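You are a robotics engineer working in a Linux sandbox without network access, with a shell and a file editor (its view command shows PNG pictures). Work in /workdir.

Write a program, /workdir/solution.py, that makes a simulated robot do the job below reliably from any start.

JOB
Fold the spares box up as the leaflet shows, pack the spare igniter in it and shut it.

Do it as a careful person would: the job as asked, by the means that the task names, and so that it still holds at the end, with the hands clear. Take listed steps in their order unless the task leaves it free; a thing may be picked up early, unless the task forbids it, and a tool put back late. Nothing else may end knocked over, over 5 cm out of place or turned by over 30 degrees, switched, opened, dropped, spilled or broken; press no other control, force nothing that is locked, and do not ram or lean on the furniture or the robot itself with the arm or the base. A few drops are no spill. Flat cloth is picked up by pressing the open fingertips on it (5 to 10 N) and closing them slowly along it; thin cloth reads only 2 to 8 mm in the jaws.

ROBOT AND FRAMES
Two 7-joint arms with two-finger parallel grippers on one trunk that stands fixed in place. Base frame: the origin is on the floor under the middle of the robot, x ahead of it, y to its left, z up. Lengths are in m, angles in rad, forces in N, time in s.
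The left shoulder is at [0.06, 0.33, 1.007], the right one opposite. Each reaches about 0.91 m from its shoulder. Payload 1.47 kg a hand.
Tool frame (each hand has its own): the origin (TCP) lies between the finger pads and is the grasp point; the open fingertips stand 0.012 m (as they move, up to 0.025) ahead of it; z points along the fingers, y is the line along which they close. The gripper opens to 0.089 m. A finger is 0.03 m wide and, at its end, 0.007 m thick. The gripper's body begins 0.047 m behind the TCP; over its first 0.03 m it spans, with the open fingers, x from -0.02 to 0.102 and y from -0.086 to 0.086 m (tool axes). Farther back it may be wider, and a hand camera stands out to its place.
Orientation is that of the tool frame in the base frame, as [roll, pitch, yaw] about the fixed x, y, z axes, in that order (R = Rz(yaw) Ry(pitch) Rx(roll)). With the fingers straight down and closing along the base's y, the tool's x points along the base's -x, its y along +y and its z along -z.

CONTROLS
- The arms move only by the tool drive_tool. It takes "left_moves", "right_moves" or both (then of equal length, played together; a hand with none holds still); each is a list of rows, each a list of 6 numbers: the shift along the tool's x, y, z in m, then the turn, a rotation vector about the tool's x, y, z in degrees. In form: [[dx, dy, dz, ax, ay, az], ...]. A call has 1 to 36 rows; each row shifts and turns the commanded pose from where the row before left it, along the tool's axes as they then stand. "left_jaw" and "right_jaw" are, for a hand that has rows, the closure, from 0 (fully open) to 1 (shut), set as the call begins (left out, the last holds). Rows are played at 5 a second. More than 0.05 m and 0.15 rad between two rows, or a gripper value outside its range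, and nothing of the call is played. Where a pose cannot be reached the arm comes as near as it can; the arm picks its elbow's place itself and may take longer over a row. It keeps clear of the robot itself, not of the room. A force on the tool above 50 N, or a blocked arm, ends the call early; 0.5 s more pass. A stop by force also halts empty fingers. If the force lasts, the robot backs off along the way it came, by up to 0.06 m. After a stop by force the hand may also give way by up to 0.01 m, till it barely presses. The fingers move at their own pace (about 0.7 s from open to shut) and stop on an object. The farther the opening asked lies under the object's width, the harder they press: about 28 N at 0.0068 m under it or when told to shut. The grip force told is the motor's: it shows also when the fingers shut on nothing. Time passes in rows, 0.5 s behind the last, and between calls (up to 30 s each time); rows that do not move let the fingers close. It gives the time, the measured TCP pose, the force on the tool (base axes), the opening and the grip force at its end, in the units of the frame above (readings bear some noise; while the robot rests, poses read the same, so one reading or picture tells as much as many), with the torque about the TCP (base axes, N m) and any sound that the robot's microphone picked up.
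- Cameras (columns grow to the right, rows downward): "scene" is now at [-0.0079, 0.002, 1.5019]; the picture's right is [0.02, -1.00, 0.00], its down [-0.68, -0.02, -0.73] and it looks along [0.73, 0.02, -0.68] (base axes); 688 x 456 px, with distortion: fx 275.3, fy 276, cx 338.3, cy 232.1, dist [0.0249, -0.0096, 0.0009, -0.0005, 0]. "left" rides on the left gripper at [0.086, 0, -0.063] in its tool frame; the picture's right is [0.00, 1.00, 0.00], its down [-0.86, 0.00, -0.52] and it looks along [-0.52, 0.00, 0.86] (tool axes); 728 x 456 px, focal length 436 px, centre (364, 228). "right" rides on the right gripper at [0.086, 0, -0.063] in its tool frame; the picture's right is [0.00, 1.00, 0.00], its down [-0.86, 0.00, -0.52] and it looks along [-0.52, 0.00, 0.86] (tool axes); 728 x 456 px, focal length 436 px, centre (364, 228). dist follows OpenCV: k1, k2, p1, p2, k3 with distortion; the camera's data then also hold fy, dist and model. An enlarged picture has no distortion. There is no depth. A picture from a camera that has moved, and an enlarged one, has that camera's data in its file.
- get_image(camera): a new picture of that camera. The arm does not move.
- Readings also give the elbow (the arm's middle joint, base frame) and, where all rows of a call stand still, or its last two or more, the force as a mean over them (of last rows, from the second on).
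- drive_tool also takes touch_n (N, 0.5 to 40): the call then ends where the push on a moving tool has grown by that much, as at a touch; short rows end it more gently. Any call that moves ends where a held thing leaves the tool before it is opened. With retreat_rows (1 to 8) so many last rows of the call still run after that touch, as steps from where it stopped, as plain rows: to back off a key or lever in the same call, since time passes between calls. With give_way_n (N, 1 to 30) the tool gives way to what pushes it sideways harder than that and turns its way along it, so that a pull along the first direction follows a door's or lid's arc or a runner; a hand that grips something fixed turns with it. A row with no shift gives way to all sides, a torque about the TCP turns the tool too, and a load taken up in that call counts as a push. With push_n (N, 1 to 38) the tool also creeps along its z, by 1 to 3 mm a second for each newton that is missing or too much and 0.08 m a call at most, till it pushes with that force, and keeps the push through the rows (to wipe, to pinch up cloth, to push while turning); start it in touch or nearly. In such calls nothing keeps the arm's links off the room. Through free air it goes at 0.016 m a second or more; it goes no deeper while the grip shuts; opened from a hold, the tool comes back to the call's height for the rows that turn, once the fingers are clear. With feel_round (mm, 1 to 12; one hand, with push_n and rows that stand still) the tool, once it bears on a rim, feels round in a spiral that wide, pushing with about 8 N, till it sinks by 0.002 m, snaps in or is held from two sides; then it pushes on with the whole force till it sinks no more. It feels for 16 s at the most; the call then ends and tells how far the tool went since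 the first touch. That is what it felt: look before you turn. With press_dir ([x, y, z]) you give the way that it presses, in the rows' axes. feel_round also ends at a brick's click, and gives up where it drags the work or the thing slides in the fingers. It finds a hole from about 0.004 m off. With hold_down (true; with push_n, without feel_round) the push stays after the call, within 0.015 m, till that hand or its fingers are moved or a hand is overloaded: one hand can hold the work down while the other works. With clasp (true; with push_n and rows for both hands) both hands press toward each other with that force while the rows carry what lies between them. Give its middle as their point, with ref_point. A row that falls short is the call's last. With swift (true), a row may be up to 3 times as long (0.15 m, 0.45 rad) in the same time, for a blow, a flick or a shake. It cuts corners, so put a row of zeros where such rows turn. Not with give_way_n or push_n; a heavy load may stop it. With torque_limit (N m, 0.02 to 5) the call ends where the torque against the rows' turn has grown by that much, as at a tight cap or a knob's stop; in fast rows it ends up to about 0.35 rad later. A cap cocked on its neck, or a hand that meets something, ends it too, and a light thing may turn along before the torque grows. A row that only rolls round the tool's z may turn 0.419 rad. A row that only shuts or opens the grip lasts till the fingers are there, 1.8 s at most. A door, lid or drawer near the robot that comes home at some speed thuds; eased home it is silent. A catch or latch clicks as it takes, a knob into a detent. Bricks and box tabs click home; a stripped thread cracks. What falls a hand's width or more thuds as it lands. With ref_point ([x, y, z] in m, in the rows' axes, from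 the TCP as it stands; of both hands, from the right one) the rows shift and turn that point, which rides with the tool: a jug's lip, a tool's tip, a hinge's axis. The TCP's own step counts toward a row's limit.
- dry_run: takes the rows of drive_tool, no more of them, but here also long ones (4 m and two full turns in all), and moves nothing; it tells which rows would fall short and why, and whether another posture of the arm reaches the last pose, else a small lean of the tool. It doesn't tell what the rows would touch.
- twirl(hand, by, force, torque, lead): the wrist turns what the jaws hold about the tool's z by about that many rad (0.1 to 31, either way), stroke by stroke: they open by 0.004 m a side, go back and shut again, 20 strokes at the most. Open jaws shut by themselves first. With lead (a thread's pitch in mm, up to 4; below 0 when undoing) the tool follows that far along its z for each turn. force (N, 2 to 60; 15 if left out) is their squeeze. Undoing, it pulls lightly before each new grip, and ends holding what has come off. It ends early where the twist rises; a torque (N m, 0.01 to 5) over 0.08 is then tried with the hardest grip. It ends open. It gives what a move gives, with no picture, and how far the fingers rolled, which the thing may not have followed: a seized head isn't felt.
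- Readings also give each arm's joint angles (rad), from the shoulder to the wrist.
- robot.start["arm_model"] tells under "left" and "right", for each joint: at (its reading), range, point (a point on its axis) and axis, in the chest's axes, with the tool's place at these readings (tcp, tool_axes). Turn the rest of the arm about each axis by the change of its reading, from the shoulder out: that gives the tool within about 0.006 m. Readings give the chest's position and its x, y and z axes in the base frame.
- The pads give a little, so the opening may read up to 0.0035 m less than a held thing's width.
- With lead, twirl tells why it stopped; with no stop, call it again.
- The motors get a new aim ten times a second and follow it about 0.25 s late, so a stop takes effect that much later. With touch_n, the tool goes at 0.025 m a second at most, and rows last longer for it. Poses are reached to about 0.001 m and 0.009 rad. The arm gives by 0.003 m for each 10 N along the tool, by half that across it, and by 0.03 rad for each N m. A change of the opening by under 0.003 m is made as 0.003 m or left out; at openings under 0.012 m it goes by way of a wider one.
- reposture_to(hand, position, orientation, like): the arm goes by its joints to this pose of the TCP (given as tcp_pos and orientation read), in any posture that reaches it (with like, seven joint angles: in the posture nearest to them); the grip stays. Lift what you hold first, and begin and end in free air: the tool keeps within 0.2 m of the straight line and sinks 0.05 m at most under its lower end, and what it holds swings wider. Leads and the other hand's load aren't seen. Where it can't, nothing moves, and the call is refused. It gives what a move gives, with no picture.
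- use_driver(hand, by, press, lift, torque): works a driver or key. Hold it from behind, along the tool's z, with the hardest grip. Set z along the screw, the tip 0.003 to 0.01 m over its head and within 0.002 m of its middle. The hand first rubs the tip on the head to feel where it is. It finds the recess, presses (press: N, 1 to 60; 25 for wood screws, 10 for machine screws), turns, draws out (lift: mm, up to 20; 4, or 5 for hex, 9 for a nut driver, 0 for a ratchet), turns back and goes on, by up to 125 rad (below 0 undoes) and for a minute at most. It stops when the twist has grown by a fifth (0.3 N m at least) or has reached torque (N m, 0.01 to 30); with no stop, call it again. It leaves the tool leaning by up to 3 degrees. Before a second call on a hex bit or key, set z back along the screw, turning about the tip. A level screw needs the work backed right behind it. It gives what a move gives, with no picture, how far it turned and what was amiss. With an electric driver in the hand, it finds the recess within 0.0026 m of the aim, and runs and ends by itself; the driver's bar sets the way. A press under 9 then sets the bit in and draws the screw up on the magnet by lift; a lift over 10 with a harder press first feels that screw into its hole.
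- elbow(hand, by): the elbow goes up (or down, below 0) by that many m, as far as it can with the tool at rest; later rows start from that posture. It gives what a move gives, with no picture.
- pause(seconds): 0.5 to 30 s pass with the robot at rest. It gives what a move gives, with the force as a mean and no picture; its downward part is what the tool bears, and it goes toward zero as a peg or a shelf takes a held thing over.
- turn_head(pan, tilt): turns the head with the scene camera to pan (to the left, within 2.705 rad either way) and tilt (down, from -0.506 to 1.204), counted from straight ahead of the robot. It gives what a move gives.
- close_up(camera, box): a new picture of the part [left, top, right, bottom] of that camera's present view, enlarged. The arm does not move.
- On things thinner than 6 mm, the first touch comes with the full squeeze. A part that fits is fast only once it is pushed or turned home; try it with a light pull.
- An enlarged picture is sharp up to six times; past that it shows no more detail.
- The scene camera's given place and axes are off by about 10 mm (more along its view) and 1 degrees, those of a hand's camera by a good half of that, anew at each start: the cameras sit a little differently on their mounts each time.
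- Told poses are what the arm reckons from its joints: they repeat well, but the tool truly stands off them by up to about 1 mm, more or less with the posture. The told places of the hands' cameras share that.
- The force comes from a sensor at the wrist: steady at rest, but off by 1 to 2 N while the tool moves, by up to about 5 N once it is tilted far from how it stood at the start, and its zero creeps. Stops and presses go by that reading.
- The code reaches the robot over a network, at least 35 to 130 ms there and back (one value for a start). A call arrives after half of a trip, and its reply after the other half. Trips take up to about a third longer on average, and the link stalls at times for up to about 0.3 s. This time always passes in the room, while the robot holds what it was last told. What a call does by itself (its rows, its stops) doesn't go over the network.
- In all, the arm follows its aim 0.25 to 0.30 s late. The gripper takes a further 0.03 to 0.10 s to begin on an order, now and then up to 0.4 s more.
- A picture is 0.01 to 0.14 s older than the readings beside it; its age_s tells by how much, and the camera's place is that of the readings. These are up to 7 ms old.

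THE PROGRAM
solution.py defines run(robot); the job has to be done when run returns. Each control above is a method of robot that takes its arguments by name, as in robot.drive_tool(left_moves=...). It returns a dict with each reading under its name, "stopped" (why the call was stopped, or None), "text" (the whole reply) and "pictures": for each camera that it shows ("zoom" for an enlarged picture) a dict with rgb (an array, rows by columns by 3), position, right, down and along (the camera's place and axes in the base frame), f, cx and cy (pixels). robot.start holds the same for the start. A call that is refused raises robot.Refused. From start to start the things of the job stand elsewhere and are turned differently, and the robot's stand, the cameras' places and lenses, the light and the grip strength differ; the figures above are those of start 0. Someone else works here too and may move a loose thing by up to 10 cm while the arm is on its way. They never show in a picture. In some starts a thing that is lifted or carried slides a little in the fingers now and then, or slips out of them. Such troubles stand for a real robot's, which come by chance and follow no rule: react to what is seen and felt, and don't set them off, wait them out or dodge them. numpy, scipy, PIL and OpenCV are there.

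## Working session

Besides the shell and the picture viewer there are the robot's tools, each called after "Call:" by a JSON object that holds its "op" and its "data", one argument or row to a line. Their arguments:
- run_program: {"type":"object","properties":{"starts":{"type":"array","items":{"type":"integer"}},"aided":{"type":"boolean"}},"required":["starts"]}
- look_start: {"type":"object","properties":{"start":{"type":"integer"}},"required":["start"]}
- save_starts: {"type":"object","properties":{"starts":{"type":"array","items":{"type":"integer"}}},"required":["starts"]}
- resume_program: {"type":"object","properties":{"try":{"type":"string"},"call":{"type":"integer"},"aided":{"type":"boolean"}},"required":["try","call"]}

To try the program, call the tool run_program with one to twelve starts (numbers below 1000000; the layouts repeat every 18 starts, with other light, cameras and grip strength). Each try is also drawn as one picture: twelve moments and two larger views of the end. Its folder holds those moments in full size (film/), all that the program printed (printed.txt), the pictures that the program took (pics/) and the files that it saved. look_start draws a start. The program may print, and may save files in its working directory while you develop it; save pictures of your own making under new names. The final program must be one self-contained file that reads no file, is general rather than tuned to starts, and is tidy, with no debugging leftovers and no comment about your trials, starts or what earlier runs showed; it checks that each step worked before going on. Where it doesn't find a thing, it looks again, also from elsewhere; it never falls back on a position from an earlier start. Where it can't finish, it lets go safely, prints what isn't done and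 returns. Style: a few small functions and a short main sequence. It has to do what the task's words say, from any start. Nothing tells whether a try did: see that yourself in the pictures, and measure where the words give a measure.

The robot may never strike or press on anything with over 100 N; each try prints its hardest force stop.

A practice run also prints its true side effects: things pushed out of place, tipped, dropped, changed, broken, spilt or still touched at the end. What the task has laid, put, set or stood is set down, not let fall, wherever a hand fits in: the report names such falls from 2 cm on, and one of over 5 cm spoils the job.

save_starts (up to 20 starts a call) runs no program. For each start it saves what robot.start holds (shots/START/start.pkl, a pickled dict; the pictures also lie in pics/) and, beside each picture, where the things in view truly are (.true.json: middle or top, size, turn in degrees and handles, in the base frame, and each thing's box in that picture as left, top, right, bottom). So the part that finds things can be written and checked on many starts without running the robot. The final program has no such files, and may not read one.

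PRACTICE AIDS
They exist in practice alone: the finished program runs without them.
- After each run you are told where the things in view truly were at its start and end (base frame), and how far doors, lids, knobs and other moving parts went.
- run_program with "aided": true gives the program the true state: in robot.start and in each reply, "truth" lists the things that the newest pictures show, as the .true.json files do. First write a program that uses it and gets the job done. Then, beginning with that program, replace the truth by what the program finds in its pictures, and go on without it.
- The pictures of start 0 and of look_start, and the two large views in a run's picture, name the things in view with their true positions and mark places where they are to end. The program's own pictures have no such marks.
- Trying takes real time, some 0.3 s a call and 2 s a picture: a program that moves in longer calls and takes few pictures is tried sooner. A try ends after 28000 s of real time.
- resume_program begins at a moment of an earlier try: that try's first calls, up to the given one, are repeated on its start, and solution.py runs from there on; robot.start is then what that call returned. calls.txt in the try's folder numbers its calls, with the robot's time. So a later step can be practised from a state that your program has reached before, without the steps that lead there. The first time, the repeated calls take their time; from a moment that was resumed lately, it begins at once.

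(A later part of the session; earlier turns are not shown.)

```bash
cd /workdir; ls; wc -l src/*.py; cat src/a_*.py src/b_*.py
```

```text
__pycache__
dev
dev_ok037
pics
runs
shots
solution.py
src
src_038
src_039
start0
  157 src/a_base.py
  220 src/b_vision.py
   43 src/c_plan.py
  233 src/d_robot.py
  163 src/e_setup.py
  303 src/f_fold.py
   69 src/g_main.py
 1188 total
"""Fold the spares box as the leaflet shows, pack the spare igniter in it and shut it.

Hand poses are given in the box frame: its origin lies under the middle of the box's floor,
Y points to the lid, X away from the robot and Z up. The "fore" hand works from the front
wall's end of the blank and the "aft" hand from the lid's end. If the lid lies to the robot's
right the frame is mirrored and the hands swap roles. Lengths are in m, angles in degrees.
"""
import re

import cv2
import numpy as np
from scipy import ndimage, optimize, stats
from scipy.spatial.transform import Rotation

CARD = 0.003                    # thickness of the card
WALL = 0.051                    # height of the folded walls
IGNITER_HEIGHT = 0.026          # of its body
OPEN = 0.0888                   # widest opening of the jaws
SHUT_TIP = 0.025                # from the grasp point to the shut fingertips
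REACH = 0.70                    # from a shoulder to an upright hand, seen from above
HOVER = 0.14                    # hands travel this high over the bench
SET_TIME = 12                   # seconds for which a crease is held so that it sets
BENCH_GUESS = 0.75              # first guess of a bench's height, replaced by measurement
POSTURE = [0.0, 0.0, 0.0, 1.8, 0.0, 1.2, 0.0]
UP = np.array([0.0, 0.0, 1.0])


class Trouble(Exception):
    """A step did not go as it should."""


# ---------------------------------------------------------------- geometry

def sin(degrees):
    return np.sin(np.radians(degrees))


def cos(degrees):
    return np.cos(np.radians(degrees))


def unit(vector):
    return np.asarray(vector, float) / np.linalg.norm(vector)


def pose(position=(0, 0, 0), rotation=np.eye(3)):
    matrix = np.eye(4)
    matrix[:3, :3], matrix[:3, 3] = rotation, position
    return matrix


def shifted(matrix, offset):
    return pose(offset) @ matrix


def turn_about(point, turn):
    """The motion that turns about a point by a rotation vector."""
    rotation = Rotation.from_rotvec(turn, degrees=True).as_matrix()
    return pose(point - rotation @ point, rotation)


def apply(matrix, points):
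    return np.asarray(points, float) @ matrix[:3, :3].T + matrix[:3, 3]


def twist(start, end):
    """Shift and rotation vector that lead from one pose to another, in the first one's axes."""
    step = np.linalg.inv(start) @ end
    return step[:3, 3], Rotation.from_matrix(step[:3, :3]).as_rotvec(degrees=True)


def between(start, end, share):
    shift, turn = twist(start, end)
    return start @ pose(share * shift) @ turn_about(np.zeros(3), share * turn)


def tip_length(opening):
    return np.interp(opening, [0.03, 0.05, 0.07, OPEN], [SHUT_TIP, 0.023, 0.019, 0.012])


def tool(tip, lean=(0, 0), camera=(1, 0), opening=0.0):
    """A hand with its fingertips at tip, its wrist leaning toward +X and +Y by lean."""
    z = -unit([*np.tan(np.radians(lean)), 1])
    y = unit(np.cross(z, [*camera, 0]))
    return pose(tip - tip_length(opening) * z, np.c_[np.cross(y, z), y, z])


def pad(tip, side, lean, camera, opening=OPEN):
    """An open hand with the inner edge of one fingertip, the one toward side, at tip."""
    hand = tool(tip, lean, camera, opening)
    across = hand[:3, 1]
    return shifted(hand, -opening / 2 * across * np.sign(across @ side))


# ---------------------------------------------------------------- the blank

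def cut_panels():
    """name: (parent, point on the hinge, outward direction, outline), in mm on the flat blank."""
    def strip(half, start, end):
        return [(half, start), (half, end), (-half, end), (-half, start)]

    def both(half):
        return half + [(-x, y) for x, y in reversed(half)]

    inner = [(83.7, -121), (81.1, -167.5), (65, -167.5), (65, -170.5), (30, -170.5), (30, -167.5)]
    wing = [(82, 231.5), (123, 215.6), (123, 165), (116, 150), (106.2, 135), (96.5, 125), (82, 117)]
    panels = {
        "floor": (None, (0, 0), (0, 1), strip(86.5, -66.5, 66.5)),
        "front": ("floor", (0, -66.5), (0, -1), strip(87.8, -66.5, -115)),
        "top": ("front", (0, -115), (0, -1), strip(85.5, -115, -121)),
        "inner": ("top", (0, -121), (0, -1), both(inner)),
        "back": ("floor", (0, 66.5), (0, 1), strip(87.1, 66.5, 115)),
        "lid": ("back", (0, 115), (0, 1), strip(83.5, 115, 238)),
        "flap": ("lid", (0, 238), (0, 1), both([(77.7, 238), (66.3, 279)])),
    }
    for s, name in ((-1, "near"), (1, "far")):
        side = [(86.5, -63), (134.5, -63), (134.5, 63), (86.5, 63)]
        panels[f"{name} side"] = ("floor", (86.5 * s, 0), (s, 0), [(s * x, y) for x, y in side])
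        panels[f"{name} wing"] = ("lid", (82 * s, 0), (s, 0), [(s * x, y) for x, y in wing])
        for e, end, far in ((-1, "front", 123), (1, "back", 117)):
            ear = [(89.7, 63), (132.7, 63), (132.7, far - 20), (122.6, far), (89.7, far)]
            panels[f"{name} {end} ear"] = (f"{name} side", (0, 63 * e), (0, e),
                                           [(s * x, e * y) for x, y in ear])
    return panels


def along_outline(corners, spacing=7):
    """Points (m) round a panel's lower and upper face."""
    ends = np.array(corners + corners[:1], float)
    ring = np.vstack([np.linspace(a, b, int(np.linalg.norm(b - a) / spacing) + 1, endpoint=False)
                      for a, b in zip(ends, ends[1:])]) / 1000
    return [np.c_[ring, np.full(len(ring), z)] for z in (0, CARD)]


PANELS = cut_panels()
FACES = {name: along_outline(panel[3]) for name, panel in PANELS.items()}


def folded(angles):
    """How each panel has moved from its place on the flat blank, given the creases' angles."""
    frames = {None: np.eye(4)}
    for name, (parent, point, out, _) in PANELS.items():
        frames[name] = frames[parent]
        if angles.get(name):
            hinge = np.r_[np.array(point) / 1000, CARD / 2]
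            turn = angles[name] * np.array([out[1], -out[0], 0])
            frames[name] = frames[parent] @ turn_about(hinge, turn)
    return frames


def box_faces(box, angles):
    frames = folded(angles)
    return [apply(box @ frames[name], face) for name in PANELS for face in FACES[name]]


def nudged(box, x, y, yaw, z=0.0):
    return shifted(turn_about(box[:3, 3], yaw * UP) @ box, [x, y, z])


# ---------------------------------------------------------------- seeing

MAP_CORNER = np.array([0.1, -0.8])
MAP_CELLS = (1000, 1600)


def to_cells(places):
    return (np.asarray(places)[..., :2] - MAP_CORNER) * 1000


def to_places(cells):
    return np.asarray(cells) / 1000 + MAP_CORNER


def morph(mask, operation, size):
    return cv2.morphologyEx(mask.astype("u1"), operation, np.ones((size, size), "u1")) > 0


def depth_in(mask):
    return cv2.distanceTransform(mask.astype("u1"), cv2.DIST_L2, cv2.DIST_MASK_PRECISE)


def sample(image, cells):
    return ndimage.map_coordinates(image, np.transpose(cells), float, order=1, mode="nearest")


def camera_of(picture):
    return pose(picture["position"], np.c_[picture["right"], picture["down"], picture["along"]])


class View:
    """A picture laid flat on the bench as a map of 1 mm cells, sorted by colour."""

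    def __init__(self, picture, level, correction=np.eye(4)):
        self.camera = camera = correction @ camera_of(picture)
        self.eye, self.level = camera[:3, 3], level
        lens = np.array([[picture["f"], 0, picture["cx"]], [0, picture["f"], picture["cy"]], [0, 0, 1]])
        grid = np.c_[[0, 0.001, 0], [0.001, 0, 0], np.r_[MAP_CORNER, level] - self.eye]
        flat = cv2.warpPerspective(picture["rgb"], lens @ camera[:3, :3].T @ grid, MAP_CELLS[::-1],
                                   flags=cv2.INTER_LINEAR | cv2.WARP_INVERSE_MAP)
        red, green, blue = cv2.split(cv2.GaussianBlur(flat.astype("f4"), (0, 0), 1))
        self.card = morph((red > green + 1) & (red > 1.25 * blue + 3), cv2.MORPH_CLOSE, 7)
        self.mat = morph((green > 1.38 * red + 2) & (green > 1.05 * blue), cv2.MORPH_OPEN, 5) & ~self.card
        self.blue = (blue > 1.12 * green + 3) & (blue > 1.3 * red)
        other = morph(~self.card & ~self.mat, cv2.MORPH_OPEN, 5)
        self.plain = ~morph(other, cv2.MORPH_DILATE, 7)
        self.outside = cv2.GaussianBlur(depth_in(~self.card) - depth_in(~self.mat), (0, 0), 1.2)

    def cells(self, points):
        """Where points in space show on the map."""
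        rays = points - self.eye
        return to_cells(self.eye + rays * (self.level - self.eye[2]) / rays[..., 2:])

    def point(self, cell, height):
        """The point at that height over the bench that shows in a cell."""
        ray = np.r_[to_places(cell), self.level] - self.eye
        return self.eye + ray * (1 + height / ray[2])

    def shape(self, faces):
        mask = np.zeros(MAP_CELLS, "u1")
        for face in faces:
            cv2.fillPoly(mask, [np.round(self.cells(face)[:, ::-1] * 16).astype("i4")], 1, shift=4)
        return morph(mask, cv2.MORPH_CLOSE, 7)

    def rim(self, faces):
        """Which of the faces' points lie on their outline and are not hidden."""
        edge = ~morph(self.shape(faces), cv2.MORPH_ERODE, 3) & self.plain
        cells = np.clip(np.round(self.cells(np.vstack(faces))), 0, np.array(MAP_CELLS) - 1).astype(int)
        return edge[cells[:, 0], cells[:, 1]]

    def agreement(self, faces):
        """Card less mat under the faces, in square mm."""
        shape = self.shape(faces)
        return np.count_nonzero(shape & self.card) - np.count_nonzero(shape & self.mat)

    def misses(self, faces):
        """How far (mm) the faces' outline lies from the card's, point by point."""
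        return sample(self.outside, self.cells(np.vstack(faces)[self.rim(faces)]))


def fit_outline(views, faces_of, spread):
    """The changes, each about as large as its spread, that lay a model on the card in all views."""
    change = np.zeros(len(spread))
    for tolerance in (8, 4, 2, 1.5):
        rims = [view.rim(faces) for view, faces in zip(views, faces_of(change * spread))]

        def errors(change):
            miss = np.hstack([sample(view.outside, view.cells(np.vstack(faces)[rim]))
                              for view, faces, rim in zip(views, faces_of(change * spread), rims)])
            return np.r_[np.sign(miss) * tolerance * np.sqrt(np.log1p((miss / tolerance) ** 2)), 3 * change]

        change = optimize.least_squares(errors, change, ftol=1e-4, max_nfev=20).x
    return change * spread


def search_box(view, box, angles, turns):
    """The box's rough place anywhere on the map, trying it turned by each of turns."""
    def coarse(mask):
        return cv2.resize(mask.astype("f4"), None, fx=0.25, fy=0.25, interpolation=cv2.INTER_AREA)

    evidence = coarse(view.card) - coarse(view.mat)
    found = []
    for turn in turns:
        trial = nudged(box, 0, 0, turn)
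        shape = coarse(view.shape(box_faces(trial, angles)))
        left, top, width, height = cv2.boundingRect((shape > 0).astype("u1"))
        score = cv2.filter2D(evidence, -1, shape[top:top + height, left:left + width],
                             anchor=(0, 0), borderType=cv2.BORDER_CONSTANT)
        row, column = np.unravel_index(score.argmax(), score.shape)
        found.append((score.max(), shifted(trial, [0.004 * (row - top), 0.004 * (column - left), 0])))
    return max(found, key=lambda entry: entry[0])[1]


def fit_box(view, box, angles, rise=0.0):
    """The box's place and the angles of its bent creases, refined, and the share of outline that fits."""
    names = [name for name in angles if angles[name]]

    def state(change):
        bent = {name: angles[name] + by for name, by in zip(names, change[4:])}
        return nudged(box, *change[:4]), {**angles, **bent}

    spread = np.r_[0.02, 0.02, 5, rise, [6] * len(names)]
    box, angles = state(fit_outline([view], lambda change: [box_faces(*state(change))], spread))
    miss = view.misses(box_faces(box, angles))
    return box, angles, np.count_nonzero(np.abs(miss) < 3) / max(len(miss), 80)


def slip(camera, change):
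    """The small motion (shift, then turn) given in a camera's own axes."""
    return camera @ turn_about(np.zeros(3), change[3:]) @ pose(change[:3]) @ np.linalg.inv(camera)


def align_cameras(hand_views, scene_view, box):
    """The flat blank's true place, and the motion that corrects the scene camera, which sees it at box.

    The hand's camera has seen the blank from opposite sides, which cancels the error of its mount.
    """
    start = search_box(hand_views[0], box, {}, [0])

    def from_hand(change):
        return [box_faces(slip(view.camera, change[4:]) @ nudged(start, *change[:4]), {}) for view in hand_views]

    def from_scene(change):
        return [box_faces(slip(scene_view.camera, change) @ box, {})]

    change = fit_outline(hand_views, from_hand, np.r_[0.03, 0.03, 5, 0.03, [0.004] * 3, [0.5] * 3])
    true_box = nudged(start, *change[:4])
    change = fit_outline([scene_view], from_scene, np.r_[[0.02] * 3, [1.5] * 3])
    return true_box, true_box @ np.linalg.inv(slip(scene_view.camera, change) @ box)


def igniter_cells(view):
    """The hull of the blue patch that is most like the igniter in size."""
    blue = morph(view.blue, cv2.MORPH_CLOSE, 15).astype("u1")
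    hulls = map(cv2.convexHull, cv2.findContours(blue, cv2.RETR_EXTERNAL, cv2.CHAIN_APPROX_SIMPLE)[0])
    hulls = [hull for hull in hulls if 95 < max(cv2.minAreaRect(hull)[1]) < 175 and cv2.contourArea(hull) > 3000]
    return min(hulls, key=lambda hull: abs(cv2.contourArea(hull) - 7000), default=None)


def igniter_in(view):
    """The igniter's place on the bench, its x axis along its length, or None."""
    hull = igniter_cells(view)
    if hull is None:
        return None
    corners = cv2.boxPoints(cv2.minAreaRect(hull))[:, ::-1]
    dx, dy = max(corners[1] - corners[0], corners[2] - corners[1], key=np.linalg.norm)
    moments = cv2.moments(hull)
    middle = view.point(np.array([moments["m01"], moments["m10"]]) / moments["m00"], IGNITER_HEIGHT / 2)
    return pose([*middle[:2], view.level], Rotation.from_euler("z", np.arctan2(dy, dx)).as_matrix())


class Bench:
    """The bench's front edge and the free room on it."""

    def __init__(self, view, box):
        free = (view.mat | view.card).astype("u1")
        hull = igniter_cells(view)
        if hull is not None:
            free |= morph(cv2.fillConvexPoly(np.zeros_like(free), hull, 1), cv2.MORPH_DILATE, 25)
        parts = ndimage.label(morph(morph(free, cv2.MORPH_CLOSE, 21), cv2.MORPH_OPEN, 25))[0]
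        top = parts == parts[tuple(to_cells(box[:3, 3]).astype(int))]
        columns = np.flatnonzero(top.any(axis=0))[::10]
        x, y = to_places(np.c_[top[:, columns].argmax(axis=0), columns]).T
        self.slope, self.front = stats.siegelslopes(x, y)
        self.distance = (depth_in(top) - depth_in(~top)) / 1000
        self.view = view

    def room(self, places):
        return sample(self.distance, to_cells(places))

    def stand(self, y, mirrored):
        """The box square to the front edge at y, with its near side hanging over that edge."""
        square = turn_about(np.zeros(3), -np.degrees(np.arctan(self.slope)) * UP)
        place = pose([self.front + self.slope * y, y, self.view.level]) @ square @ pose([0.105, 0, 0])
        return place @ np.diag([1, -1 if mirrored else 1, 1, 1])


def measure_creases(view, box, angles, creases):
    """The angles at which the named creases cover the card best, staying near those expected."""
    found = dict(angles)
    for name in creases:
        found[name] = max(np.r_[0:140:10, angles[name]], key=lambda angle: (
            view.agreement(box_faces(box, {**found, name: angle})) - 8 * abs(angle - angles[name])))
    return found


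def locate_box(view, box, angles, creases):
    """Like fit_box, but it measures the named creases afresh and finds a box that was moved."""
    fits = []
    for searching in (False, True):
        start = search_box(view, box, angles, range(-40, 41, 4)) if searching else box
        fit = fit_box(view, start, angles)
        if creases:
            fit = fit_box(view, fit[0], measure_creases(view, fit[0], angles, creases))
        fits.append(fit)
        if fit[2] > 0.8:
            break
    return max(fits, key=lambda fit: fit[2])
```

```bash
cd /workdir; cat src/c_*.py src/d_*.py
```

```text
# ---------------------------------------------------------------- choosing places

def spare_reach(side, places):
    """How much reach the left (1) or right (-1) arm has left at these places."""
    return REACH - np.linalg.norm(np.asarray(places)[..., :2] - [0.06, 0.33 * side], axis=-1)


def choose_stand(bench, box):
    """Where to fold the box: both arms reach it and the hands have room on all sides."""
    mirrored = box[1, 1] < 0
    fore_side = 1 if mirrored else -1
    swept = [[0, -0.21, 0], [0, 0.25, 0], [0.15, -0.12, 0], [0.2, -0.015, 0], [0.25, 0.05, 0], [0.14, 0.25, 0]]

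    def merit(stand):
        room = bench.room(apply(stand, swept))
        reach = np.r_[spare_reach(fore_side, apply(stand, [[0.13, -0.014, 0]])),
                      spare_reach(-fore_side, apply(stand, [[0.13, 0.1, 0], [0, -0.064, 0]]))]
        return (np.minimum(room, 0.03).sum() + np.minimum(reach, 0.04).sum() + 5 * np.minimum(reach, 0.01).sum()
                - 0.04 * abs(stand[1, 3] - box[1, 3]))

    return max((bench.stand(y, mirrored) for y in np.arange(-0.3, 0.3, 0.005)), key=merit)


def choose_spot(bench, near, sides, boxes, stand=None):
    """A free spot for the igniter near a place, within reach of the arms on the given sides.

    It is clear of the blank at each of boxes and, given a stand, beyond the room
    that the fore hand needs there.
    """
    spots = np.mgrid[0.2:0.9:0.01, -0.7:0.7:0.01, :1].reshape(3, -1).T
    taken = np.any([bench.view.shape(box_faces(box, {})) for box in boxes], axis=0)
    from_blank = depth_in(~taken) / 1000
    margins = [spare_reach(side, spots) for side in sides]
    for end in (spots + [0.045, 0, 0], spots - [0.045, 0, 0]):
        margins += [bench.room(end) - 0.035, sample(from_blank, to_cells(end)) - 0.035]
    margins.append(bench.room(spots + [0.11, 0, 0]) - 0.02)
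    if stand is not None:
        x, y, _ = apply(np.linalg.inv(stand), spots).T
        margins.append(np.maximum(-0.27 - y, np.minimum(x - 0.24, -0.15 - y)))
    merit = np.minimum(np.min(margins, axis=0), 0.025) - 0.03 * np.linalg.norm(spots[:, :2] - near[:2], axis=1)
    return np.r_[spots[merit.argmax(), :2], bench.view.level]


# ---------------------------------------------------------------- the robot

class Hand:
    """One arm. Its poses and forces are in the box frame, all but measured() and target."""

    def __init__(self, job, name, side):
        self.job, self.name, self.side = job, name, side
        self.target = self.measured()

    def told(self, key):
        return self.job.reading[f"{self.name}_{key}"]

    def measured(self):
        return pose(self.told("tcp_pos"), Rotation.from_euler("xyz", self.told("orientation")).as_matrix())

    def at(self):
        return self.job.to_box(self.measured())

    def aim(self):
        return self.job.to_box(self.target)

    def force(self):
        return self.job.box[:3, :3].T @ self.told("contact_force")

    def tip(self, side=(0, 0, 0)):
        """The middle between the fingertips or, given a side, the inner edge of the one there."""
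        hand, opening = self.at(), self.told("opening")
        return apply(hand, [0, opening / 2 * np.sign(hand[:3, 1] @ side), tip_length(opening)])

    def go(self, way, opening=None, **options):
        return self.job.go({self: way}, {} if opening is None else {self: opening}, **options)

    def shift(self, offset, **options):
        return self.go(shifted(self.aim(), offset), **options)

    def grip(self, opening):
        """Set the jaws and tell how far open they end up."""
        self.go(self.aim(), opening)
        if opening == 0:
            self.go(self.aim(), opening)
        return self.told("opening")

    def touch(self, depth=0.02):
        """Go down until the hand, or what it holds, meets something."""
        if not self.shift(-depth * UP, touch_n=2, step=0.002):
            raise Trouble(f"the {self.name} hand felt nothing under it")

    def bear(self, wanted, tries=5):
        """Creep until the work pushes back on the hand with the wanted force."""
        for _ in range(tries):
            excess = self.force() - wanted
            if np.linalg.norm(excess) < 2.5:
                break
            self.shift(np.clip(excess * [0.0003, 0.0003, 0.0004], -0.006, 0.006), step=0.003)

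    def over(self, work):
        """The waiting place for a working pose: high up and on the hand's own side of the box."""
        x, y, z = work[:3, 3]
        y = min(y, -0.09) if self is self.job.fore else max(y, 0.11)
        return pose([x, y, max(z, HOVER)], work[:3, :3])

    def home(self):
        return self.job.to_box(tool([0.36, 0.46 * self.side, self.job.box[2, 3] + 0.26]))

    def untwist(self):
        """From near its home, bring the arm there with the elbow up and the wrist straight."""
        home = self.job.to_base(self.home())
        self.job.call("reposture_to", hand=self.name, position=home[:3, 3].tolist(), like=POSTURE,
                      orientation=Rotation.from_matrix(home[:3, :3]).as_euler("xyz").tolist())
        self.target = self.measured()

    def view(self):
        return View(self.job.robot.get_image(camera=self.name)["pictures"][self.name], self.job.box[2, 3])

    def lean_to_reach(self, place):
        """How the wrist has to lean (base frame) for the fingers to get to a place."""
        shoulder = unit([0.06, 0.33 * self.side] - place[:2])
        return np.clip(200 * (0.02 - spare_reach(self.side, place)), 0, 25) * shoulder


def steeply(low, high):
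    """A pose on the way between two others that makes the low end of the way steep."""
    return shifted(between(low, high, 0.3), 0.4 * (high[2, 3] - low[2, 3]) * UP)


def sweep(way, step, turn):
    """Poses through the ways of all hands in step, none more than step or turn from the last."""
    paths = [[poses[0]] for poses in way]
    for leg in range(1, max(map(len, way))):
        ends = [(path[-1], poses[min(leg, len(poses) - 1)]) for path, poses in zip(paths, way)]
        lengths = np.linalg.norm([twist(*pair) for pair in ends], axis=2) / [step, turn]
        count = max(1, int(np.ceil(lengths.max() - 1e-6)))
        for path, pair in zip(paths, ends):
            path += [between(*pair, k / count) for k in range(1, count + 1)]
    return paths


class Job:
    """The robot, and what it knows of the box."""

    def __init__(self, robot):
        self.robot, self.reading = robot, robot.start
        self.left, self.right = self.hands = Hand(self, "left", 1), Hand(self, "right", -1)
        self.fore, self.aft = self.right, self.left
        self.box = self.stand = pose([0.55, 0, BENCH_GUESS])
        self.angles = {}
        self.scene = robot.start["pictures"]["scene"]
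        self.correction = np.eye(4)
        self.bench = self.spot = None
        self.clicks = 0

    def mirror(self):
        return np.diag([1, np.sign(np.linalg.det(self.box)), 1, 1])

    def to_base(self, hand_pose):
        return self.box @ hand_pose @ self.mirror()

    def to_box(self, hand_pose):
        return np.linalg.inv(self.box) @ hand_pose @ self.mirror()

    def call(self, control, **arguments):
        try:
            self.reading = getattr(self.robot, control)(**arguments)
        except self.robot.Refused as refusal:
            raise Trouble(f"{control} was refused: {refusal}") from refusal
        self.clicks += self.reading["text"].count("click")

    def wait(self, seconds):
        self.call("pause", seconds=seconds)

    def aim_where_hands_are(self):
        for hand in self.hands:
            hand.target = hand.measured()

    def go(self, ways, openings=None, step=0.04, turn=7, **options):
        """Drive hands together, each through its poses. Tells whether a touch ended the move."""
        for hand, opening in (openings or {}).items():
            options[f"{hand.name}_jaw"] = 0.0 if opening >= OPEN else 1 - opening / 0.094
        ways = {hand: [*map(self.to_base, np.reshape(way, (-1, 4, 4)))] for hand, way in ways.items()}
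        hitches = 0
        while any(ways.values()):
            aims = {hand: [hand.target] for hand in self.hands}
            paths = dict(zip(ways, sweep([aims[hand] + way for hand, way in ways.items()], step, turn)))
            played = self.play({hand: path[:37] for hand, path in paths.items()}, options)
            ways = {hand: path[played + 1:] for hand, path in paths.items()}
            stopped = self.reading["stopped"] or ""
            hitches += bool(stopped) or "out of reach" in self.reading["text"]
            if "left the tool" in stopped and hitches < 4:
                ways = {**aims, **{hand: path[played:] for hand, path in paths.items()}}
            elif "limit" in stopped or "block" in stopped or hitches >= 4:
                raise Trouble(stopped or "an arm cannot reach the work")
            elif stopped:
                return True
        return False

    def play(self, paths, options):
        """One call of the robot. Notes where the hands now aim and tells how many rows were played."""
        rows = {f"{hand.name}_moves": [np.hstack(twist(a, b)).tolist() for a, b in zip(path, path[1:])]
                for hand, path in paths.items()}
        self.call("drive_tool", **rows, **options)
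        text = self.reading["text"]
        last = re.search(r"(?:stopped in|as the arm can:) row (\d+)", f"{self.reading['stopped']} {text}")
        played = int(last[1]) if last else max(map(len, rows.values()))
        for hand, path in paths.items():
            hand.target = path[played]
        for hand in self.hands:
            if self.reading["stopped"] or f"{hand.name} hand out of reach" in text:
                hand.target = hand.measured()
        return played

    def leave(self, *hands):
        """Take hands up out of the work."""
        self.go({hand: [steeply(hand.aim(), hand.over(hand.aim())), hand.over(hand.aim())]
                 for hand in hands or self.hands}, step=0.03)

    def go_home(self):
        self.go({hand: shifted(hand.aim(), max(0, 0.22 - hand.aim()[2, 3]) * UP) for hand in self.hands})
        self.go({hand: hand.home() for hand in self.hands})

    def arrive(self, poses, openings):
        """Bring hands to their working poses from above, following the box if it has been moved."""
        for _ in range(3):
            self.go({hand: hand.over(work) for hand, work in poses.items()}, openings)
            self.look()
            self.aim_where_hands_are()
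            if all(np.linalg.norm(twist(hand.at(), hand.over(work))[0]) < 0.012 for hand, work in poses.items()):
                self.go({hand: [steeply(work, hand.aim()), work] for hand, work in poses.items()}, step=0.025)
                return
        raise Trouble("the hands did not get over the box")

    def view(self, middle, half):
        """The scene camera's enlarged view of the square of that half width round a point."""
        corners = middle + half * np.array([[1, 1, 0], [1, -1, 0], [-1, 1, 0], [-1, -1, 0]])
        rays = apply(np.linalg.inv(self.correction @ camera_of(self.scene)), corners)
        pixels = self.scene["f"] * rays[:, :2] / rays[:, 2:] + [self.scene["cx"], self.scene["cy"]]
        pixels = np.clip(pixels, 0, self.scene["rgb"].shape[1::-1])
        frame = [int(edge) for edge in (*pixels.min(axis=0), *pixels.max(axis=0))]
        picture = self.robot.close_up(camera="scene", box=frame)["pictures"]["zoom"]
        return View(picture, self.box[2, 3], self.correction)

    def survey(self):
        return self.view(np.array([0.75, 0.05, self.box[2, 3]]), 0.5)

    def views(self, middle, half):
        """Ever more searching looks: close up, at the whole bench with the hands away, from the hands."""
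        yield self.view(middle, half)
        yield self.survey()
        self.go_home()
        yield self.survey()
        for hand in self.hands:
            hand.go(self.to_box(tool([0.42, 0.18 * hand.side, self.box[2, 3] + 0.36], (-35, 0))), OPEN)
            view = hand.view()
            hand.go(hand.home())
            yield view

    def look(self, *creases):
        """Find where the box stands now, and measure the angles of the named creases."""
        for view in self.views(apply(self.box, [0, 0.05, 0.03]), 0.26):
            box, angles, share = locate_box(view, self.box, self.angles, creases)
            if share > 0.7:
                self.box = box
                self.angles.update({name: angles[name] for name in creases})
                return
        raise Trouble("the box is not to be seen")

    def find_igniter(self, near):
        for view in self.views(near, 0.2):
            igniter = igniter_in(view)
            if igniter is not None:
                return igniter
        raise Trouble("the igniter is not to be seen")
```

```bash
cd /workdir; cat src/e_*.py src/g_*.py
```

```text
# ---------------------------------------------------------------- getting ready

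def clear_the_view(job):
    """Take both arms aside into a posture that suits the work, and face the bench."""
    for hand in job.hands:
        hand.go(pose(hand.home()[:3, 3], hand.aim()[:3, :3]), OPEN)
        hand.untwist()
    job.call("turn_head", pan=0.0, tilt=0.92)
    job.scene = job.robot.get_image(camera="scene")["pictures"]["scene"]


def find_blank(job):
    """Find the flat blank, and from the way it lies give the hands their roles."""
    for view in job.views(job.box[:3, 3] + [0.2, 0, 0], 0.5):
        box, _, share = fit_box(view, search_box(view, job.box, {}, range(0, 360, 4)), {}, rise=0.05)
        if share > 0.5:
            job.box = box @ np.diag([np.sign(box[0, 0]), 1, 1, 1])
            job.fore, job.aft = (job.right, job.left) if job.box[1, 1] > 0 else (job.left, job.right)
            return
    raise Trouble("the blank is not to be seen")


def calibrate(job):
    """Correct the scene camera by looking at the blank with a hand's camera from two sides."""
    for _ in range(3):
        x, y, z = apply(job.box, [0, 0.05, 0])
        hand = job.left if y > 0 else job.right
        views = []
        for facing, ahead in ((1, 0.04), (1, 0.18), (-1, -0.12)):
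            tip = [min(x, 0.5), y + ahead, z + 0.27]
            hand.go([job.to_box(tool(tip, camera=camera, opening=OPEN))
                     for camera in ([(1, 0)] if facing < 0 else []) + [(0, facing)]], OPEN)
            views.append(hand.view())
        job.go_home()
        scene = job.view(np.array([x, y, z]), 0.26)
        box, _, share = fit_box(scene, job.box, {}, rise=0.03)
        if share > 0.5 and np.linalg.norm(box[:2, 3] - job.box[:2, 3]) < 0.015:
            job.box, job.correction = align_cameras(views, scene, box)
            return
        find_blank(job)
    raise Trouble("the blank did not lie still")


def pressing(job, hand, along, height):
    """A shut hand over a place on the blank's middle line."""
    tip = apply(job.box, [0, along, height])
    return job.to_box(tool(tip, hand.lean_to_reach(tip), job.box[:2, 0]))


def feel_level(job):
    """Touch the blank to learn the bench's true height."""
    hand = job.aft
    job.arrive({hand: pressing(job, hand, 0.11, 0.03)}, {hand: 0})
    hand.touch(0.06)
    corners = apply(hand.at(), [[x, y, SHUT_TIP] for x in (-0.015, 0.015) for y in (-0.006, 0.006)])
    rise = pose((corners[:, 2].min() - CARD + 0.001) * UP)
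    job.box, job.correction = rise @ job.box, rise @ job.correction
    job.leave(hand)
    job.go_home()


def off_stand(job):
    """How far the box is from its stand, as a multiple of what is good enough."""
    shift, turn = twist(job.stand, job.box)
    return max(abs(shift[0]) / 0.005, abs(shift[1]) / 0.012, abs(turn[2]) / 2)


def drag_to_stand(job):
    """Press on the blank near both its ends and slide it to its stand."""
    def outermost(*choices):
        on_bench = job.bench.room(apply(job.box, [[0, along, 0] for along in choices])) > 0.02
        return choices[on_bench.argmax()]

    for _ in range(8):
        if off_stand(job) < 1:
            return
        places = {job.aft: outermost(0.258, 0.18, 0.09),
                  job.fore: 0 if job.angles.get("front") else outermost(-0.143, -0.09, 0)}
        job.arrive({hand: pressing(job, hand, along, 0.02) for hand, along in places.items()},
                   dict.fromkeys(job.hands, 0))
        for hand in job.hands:
            hand.touch()
        for hand in job.hands:
            hand.bear(11 * UP, tries=3)
        moves = [np.linalg.inv(job.box) @ between(job.box, job.stand, share) for share in np.linspace(0, 1.05, 9)]
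        job.go({hand: [move @ hand.aim() for move in moves] for hand in job.hands}, step=0.008, turn=3)
        job.box = job.stand
        job.go({hand: shifted(hand.aim(), 0.02 * UP) for hand in job.hands}, step=0.006)
        job.leave()
        job.look()
    raise Trouble("the blank would not slide to its stand")


def grasp_of(job, hand, place):
    """The hand's pose round an igniter at that place, with its camera away from the shoulder."""
    outward = place[:2, 3] - [0.06, 0.33 * hand.side]
    camera = place[:2, 0] * np.sign(place[:2, 0] @ outward)
    return job.to_box(tool(place[:3, 3] + 0.008 * UP, hand.lean_to_reach(place[:3, 3]), camera, 0.044))


def pick_igniter(job, hand, igniter):
    """Take the igniter by its long sides, looking once more when the hand is over it."""
    for _ in range(4):
        grasp = grasp_of(job, hand, igniter)
        hand.go(shifted(grasp, 0.1 * UP), 0.075)
        expected, igniter = igniter, job.find_igniter(igniter[:3, 3])
        grasp = grasp_of(job, hand, igniter)
        if np.linalg.norm(twist(shifted(grasp, 0.1 * UP), hand.at())[0]) < 0.015:
            break
    hand.go([shifted(grasp, 0.09 * UP), shifted(grasp, 0.035 * UP)], step=0.02)
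    if hand.go(grasp, touch_n=4, step=0.005) or not 0.028 < hand.grip(0) < 0.055:
        raise Trouble("the fingers did not get round the igniter")


def carry_igniter(hand, way):
    """Carry the igniter along the way, set it down and let go. Tells how high the hand was then."""
    hand.go(way, step=0.025, turn=5)
    held = hand.told("opening")
    if held < 0.025:
        raise Trouble("the igniter slipped from the fingers")
    hand.touch(0.07)
    height = hand.tip()[2]
    hand.grip(held + 0.018)
    hand.shift(0.1 * UP, step=0.02)
    return height


def park_igniter(job):
    """Put the igniter where it is out of the way and the fore hand can fetch it."""
    boxes = [between(job.box, job.stand, share) for share in np.linspace(0, 1, 6)]
    igniter = job.find_igniter(np.array([0.6, -0.15, job.box[2, 3]]))
    for _ in range(6):
        place = igniter[:3, 3]
        spot = choose_spot(job.bench, place, [job.fore.side], boxes, job.stand)
        if np.linalg.norm(spot - place) < 0.02 and abs(igniter[0, 0]) > 0.9:
            return igniter
        hand = job.fore
        if spare_reach(job.fore.side, place) < min(0, spare_reach(job.aft.side, place)):
            hand = job.aft
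            spot = choose_spot(job.bench, place, [1, -1], [job.box])
        try:
            pick_igniter(job, hand, igniter)
            grasp = grasp_of(job, hand, pose(spot))
            carry_igniter(hand, [shifted(hand.aim(), 0.036 * UP), shifted(grasp, 0.036 * UP)])
        except Trouble:
            let_go(job)
        job.go_home()
        igniter = job.find_igniter(spot)
    raise Trouble("the igniter could not be put aside")


def let_go(job):
    """Put down or release whatever the hands have, and take them up."""
    for hand in job.hands:
        opening = hand.told("opening")
        if hand.told("grasp_force") > 10 and opening > 0.001:
            if opening > 0.028:
                hand.shift(-0.08 * UP, touch_n=2, step=0.004)
            hand.grip(min(opening + 0.025, OPEN))
    job.go({hand: hand.at() @ pose(-0.04 * UP) for hand in job.hands}, step=0.01)
    job.leave()


# ---------------------------------------------------------------- the job

def get_ready(job):
    """Find everything, put the igniter aside and slide the blank to where it is folded."""
    clear_the_view(job)
    find_blank(job)
    calibrate(job)
    feel_level(job)
    job.bench = Bench(job.survey(), job.box)
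    job.stand = choose_stand(job.bench, job.box)
    job.spot = park_igniter(job)[:3, 3]
    drag_to_stand(job)


def carry_out(job, action, arguments, expected):
    """Do a step and see whether its creases stand as expected. If not, do it again."""
    for _ in range(3):
        trouble = None
        try:
            if off_stand(job) > 3 and not job.angles.get("back"):
                drag_to_stand(job)
            action(job, *arguments)
            job.leave()
        except Trouble as error:
            trouble = error
            let_go(job)
        job.angles.update(expected)
        job.look(*expected)
        astray = [name for name, angle in expected.items() if abs(job.angles[name] - angle) > 18]
        if not trouble and not astray:
            job.angles.update(expected)
            return
    raise trouble or Trouble(f"not standing as it should: {', '.join(astray)}")


STEPS = [
    ("fold the near side up", fold_side, (-1, "near side"), {"near side": 85}),
    ("fold the far side up", fold_side, (1, "far side"), {"far side": 85}),
    ("fold the near back ear in", fold_ear, (-1, 1), {"near back ear": 87}),
    ("fold the far back ear in", fold_ear, (1, 1), {"far back ear": 87}),
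    ("fold the near front ear in", fold_ear, (-1, -1), {"near front ear": 87}),
    ("fold the far front ear in", fold_ear, (1, -1), {"far front ear": 87}),
    ("roll the front wall over the ears", roll_front, (), {"front": 90, "top": 90, "inner": 90}),
    ("seat the tabs in their slots", seat_tabs, (), {"front": 90, "near side": 89, "far side": 89}),
    ("fold the back wall up", crease_back, (), {"back": 40}),
    ("fold the wings and the flap in", fold_wings_and_flap, (), {"back": 42, "near wing": 92, "far wing": 92, "flap": 55}),
    ("pack the igniter", pack_igniter, (), {}),
    ("shut the lid", shut_lid, (), {"back": 90, "lid": 90, "flap": 90}),
]


def run(robot):
    job = Job(robot)
    steps = list(STEPS)
    try:
        get_ready(job)
        while steps:
            carry_out(job, *steps[0][1:])
            steps.pop(0)
    except Trouble as trouble:
        print(f"Stopped because {trouble}. Not done: {'; '.join(step[0] for step in steps)}.")
    try:
        if steps:
            let_go(job)
        job.go_home()
    except Trouble as trouble:
        print(f"The hands could not be taken away because {trouble}.")
```

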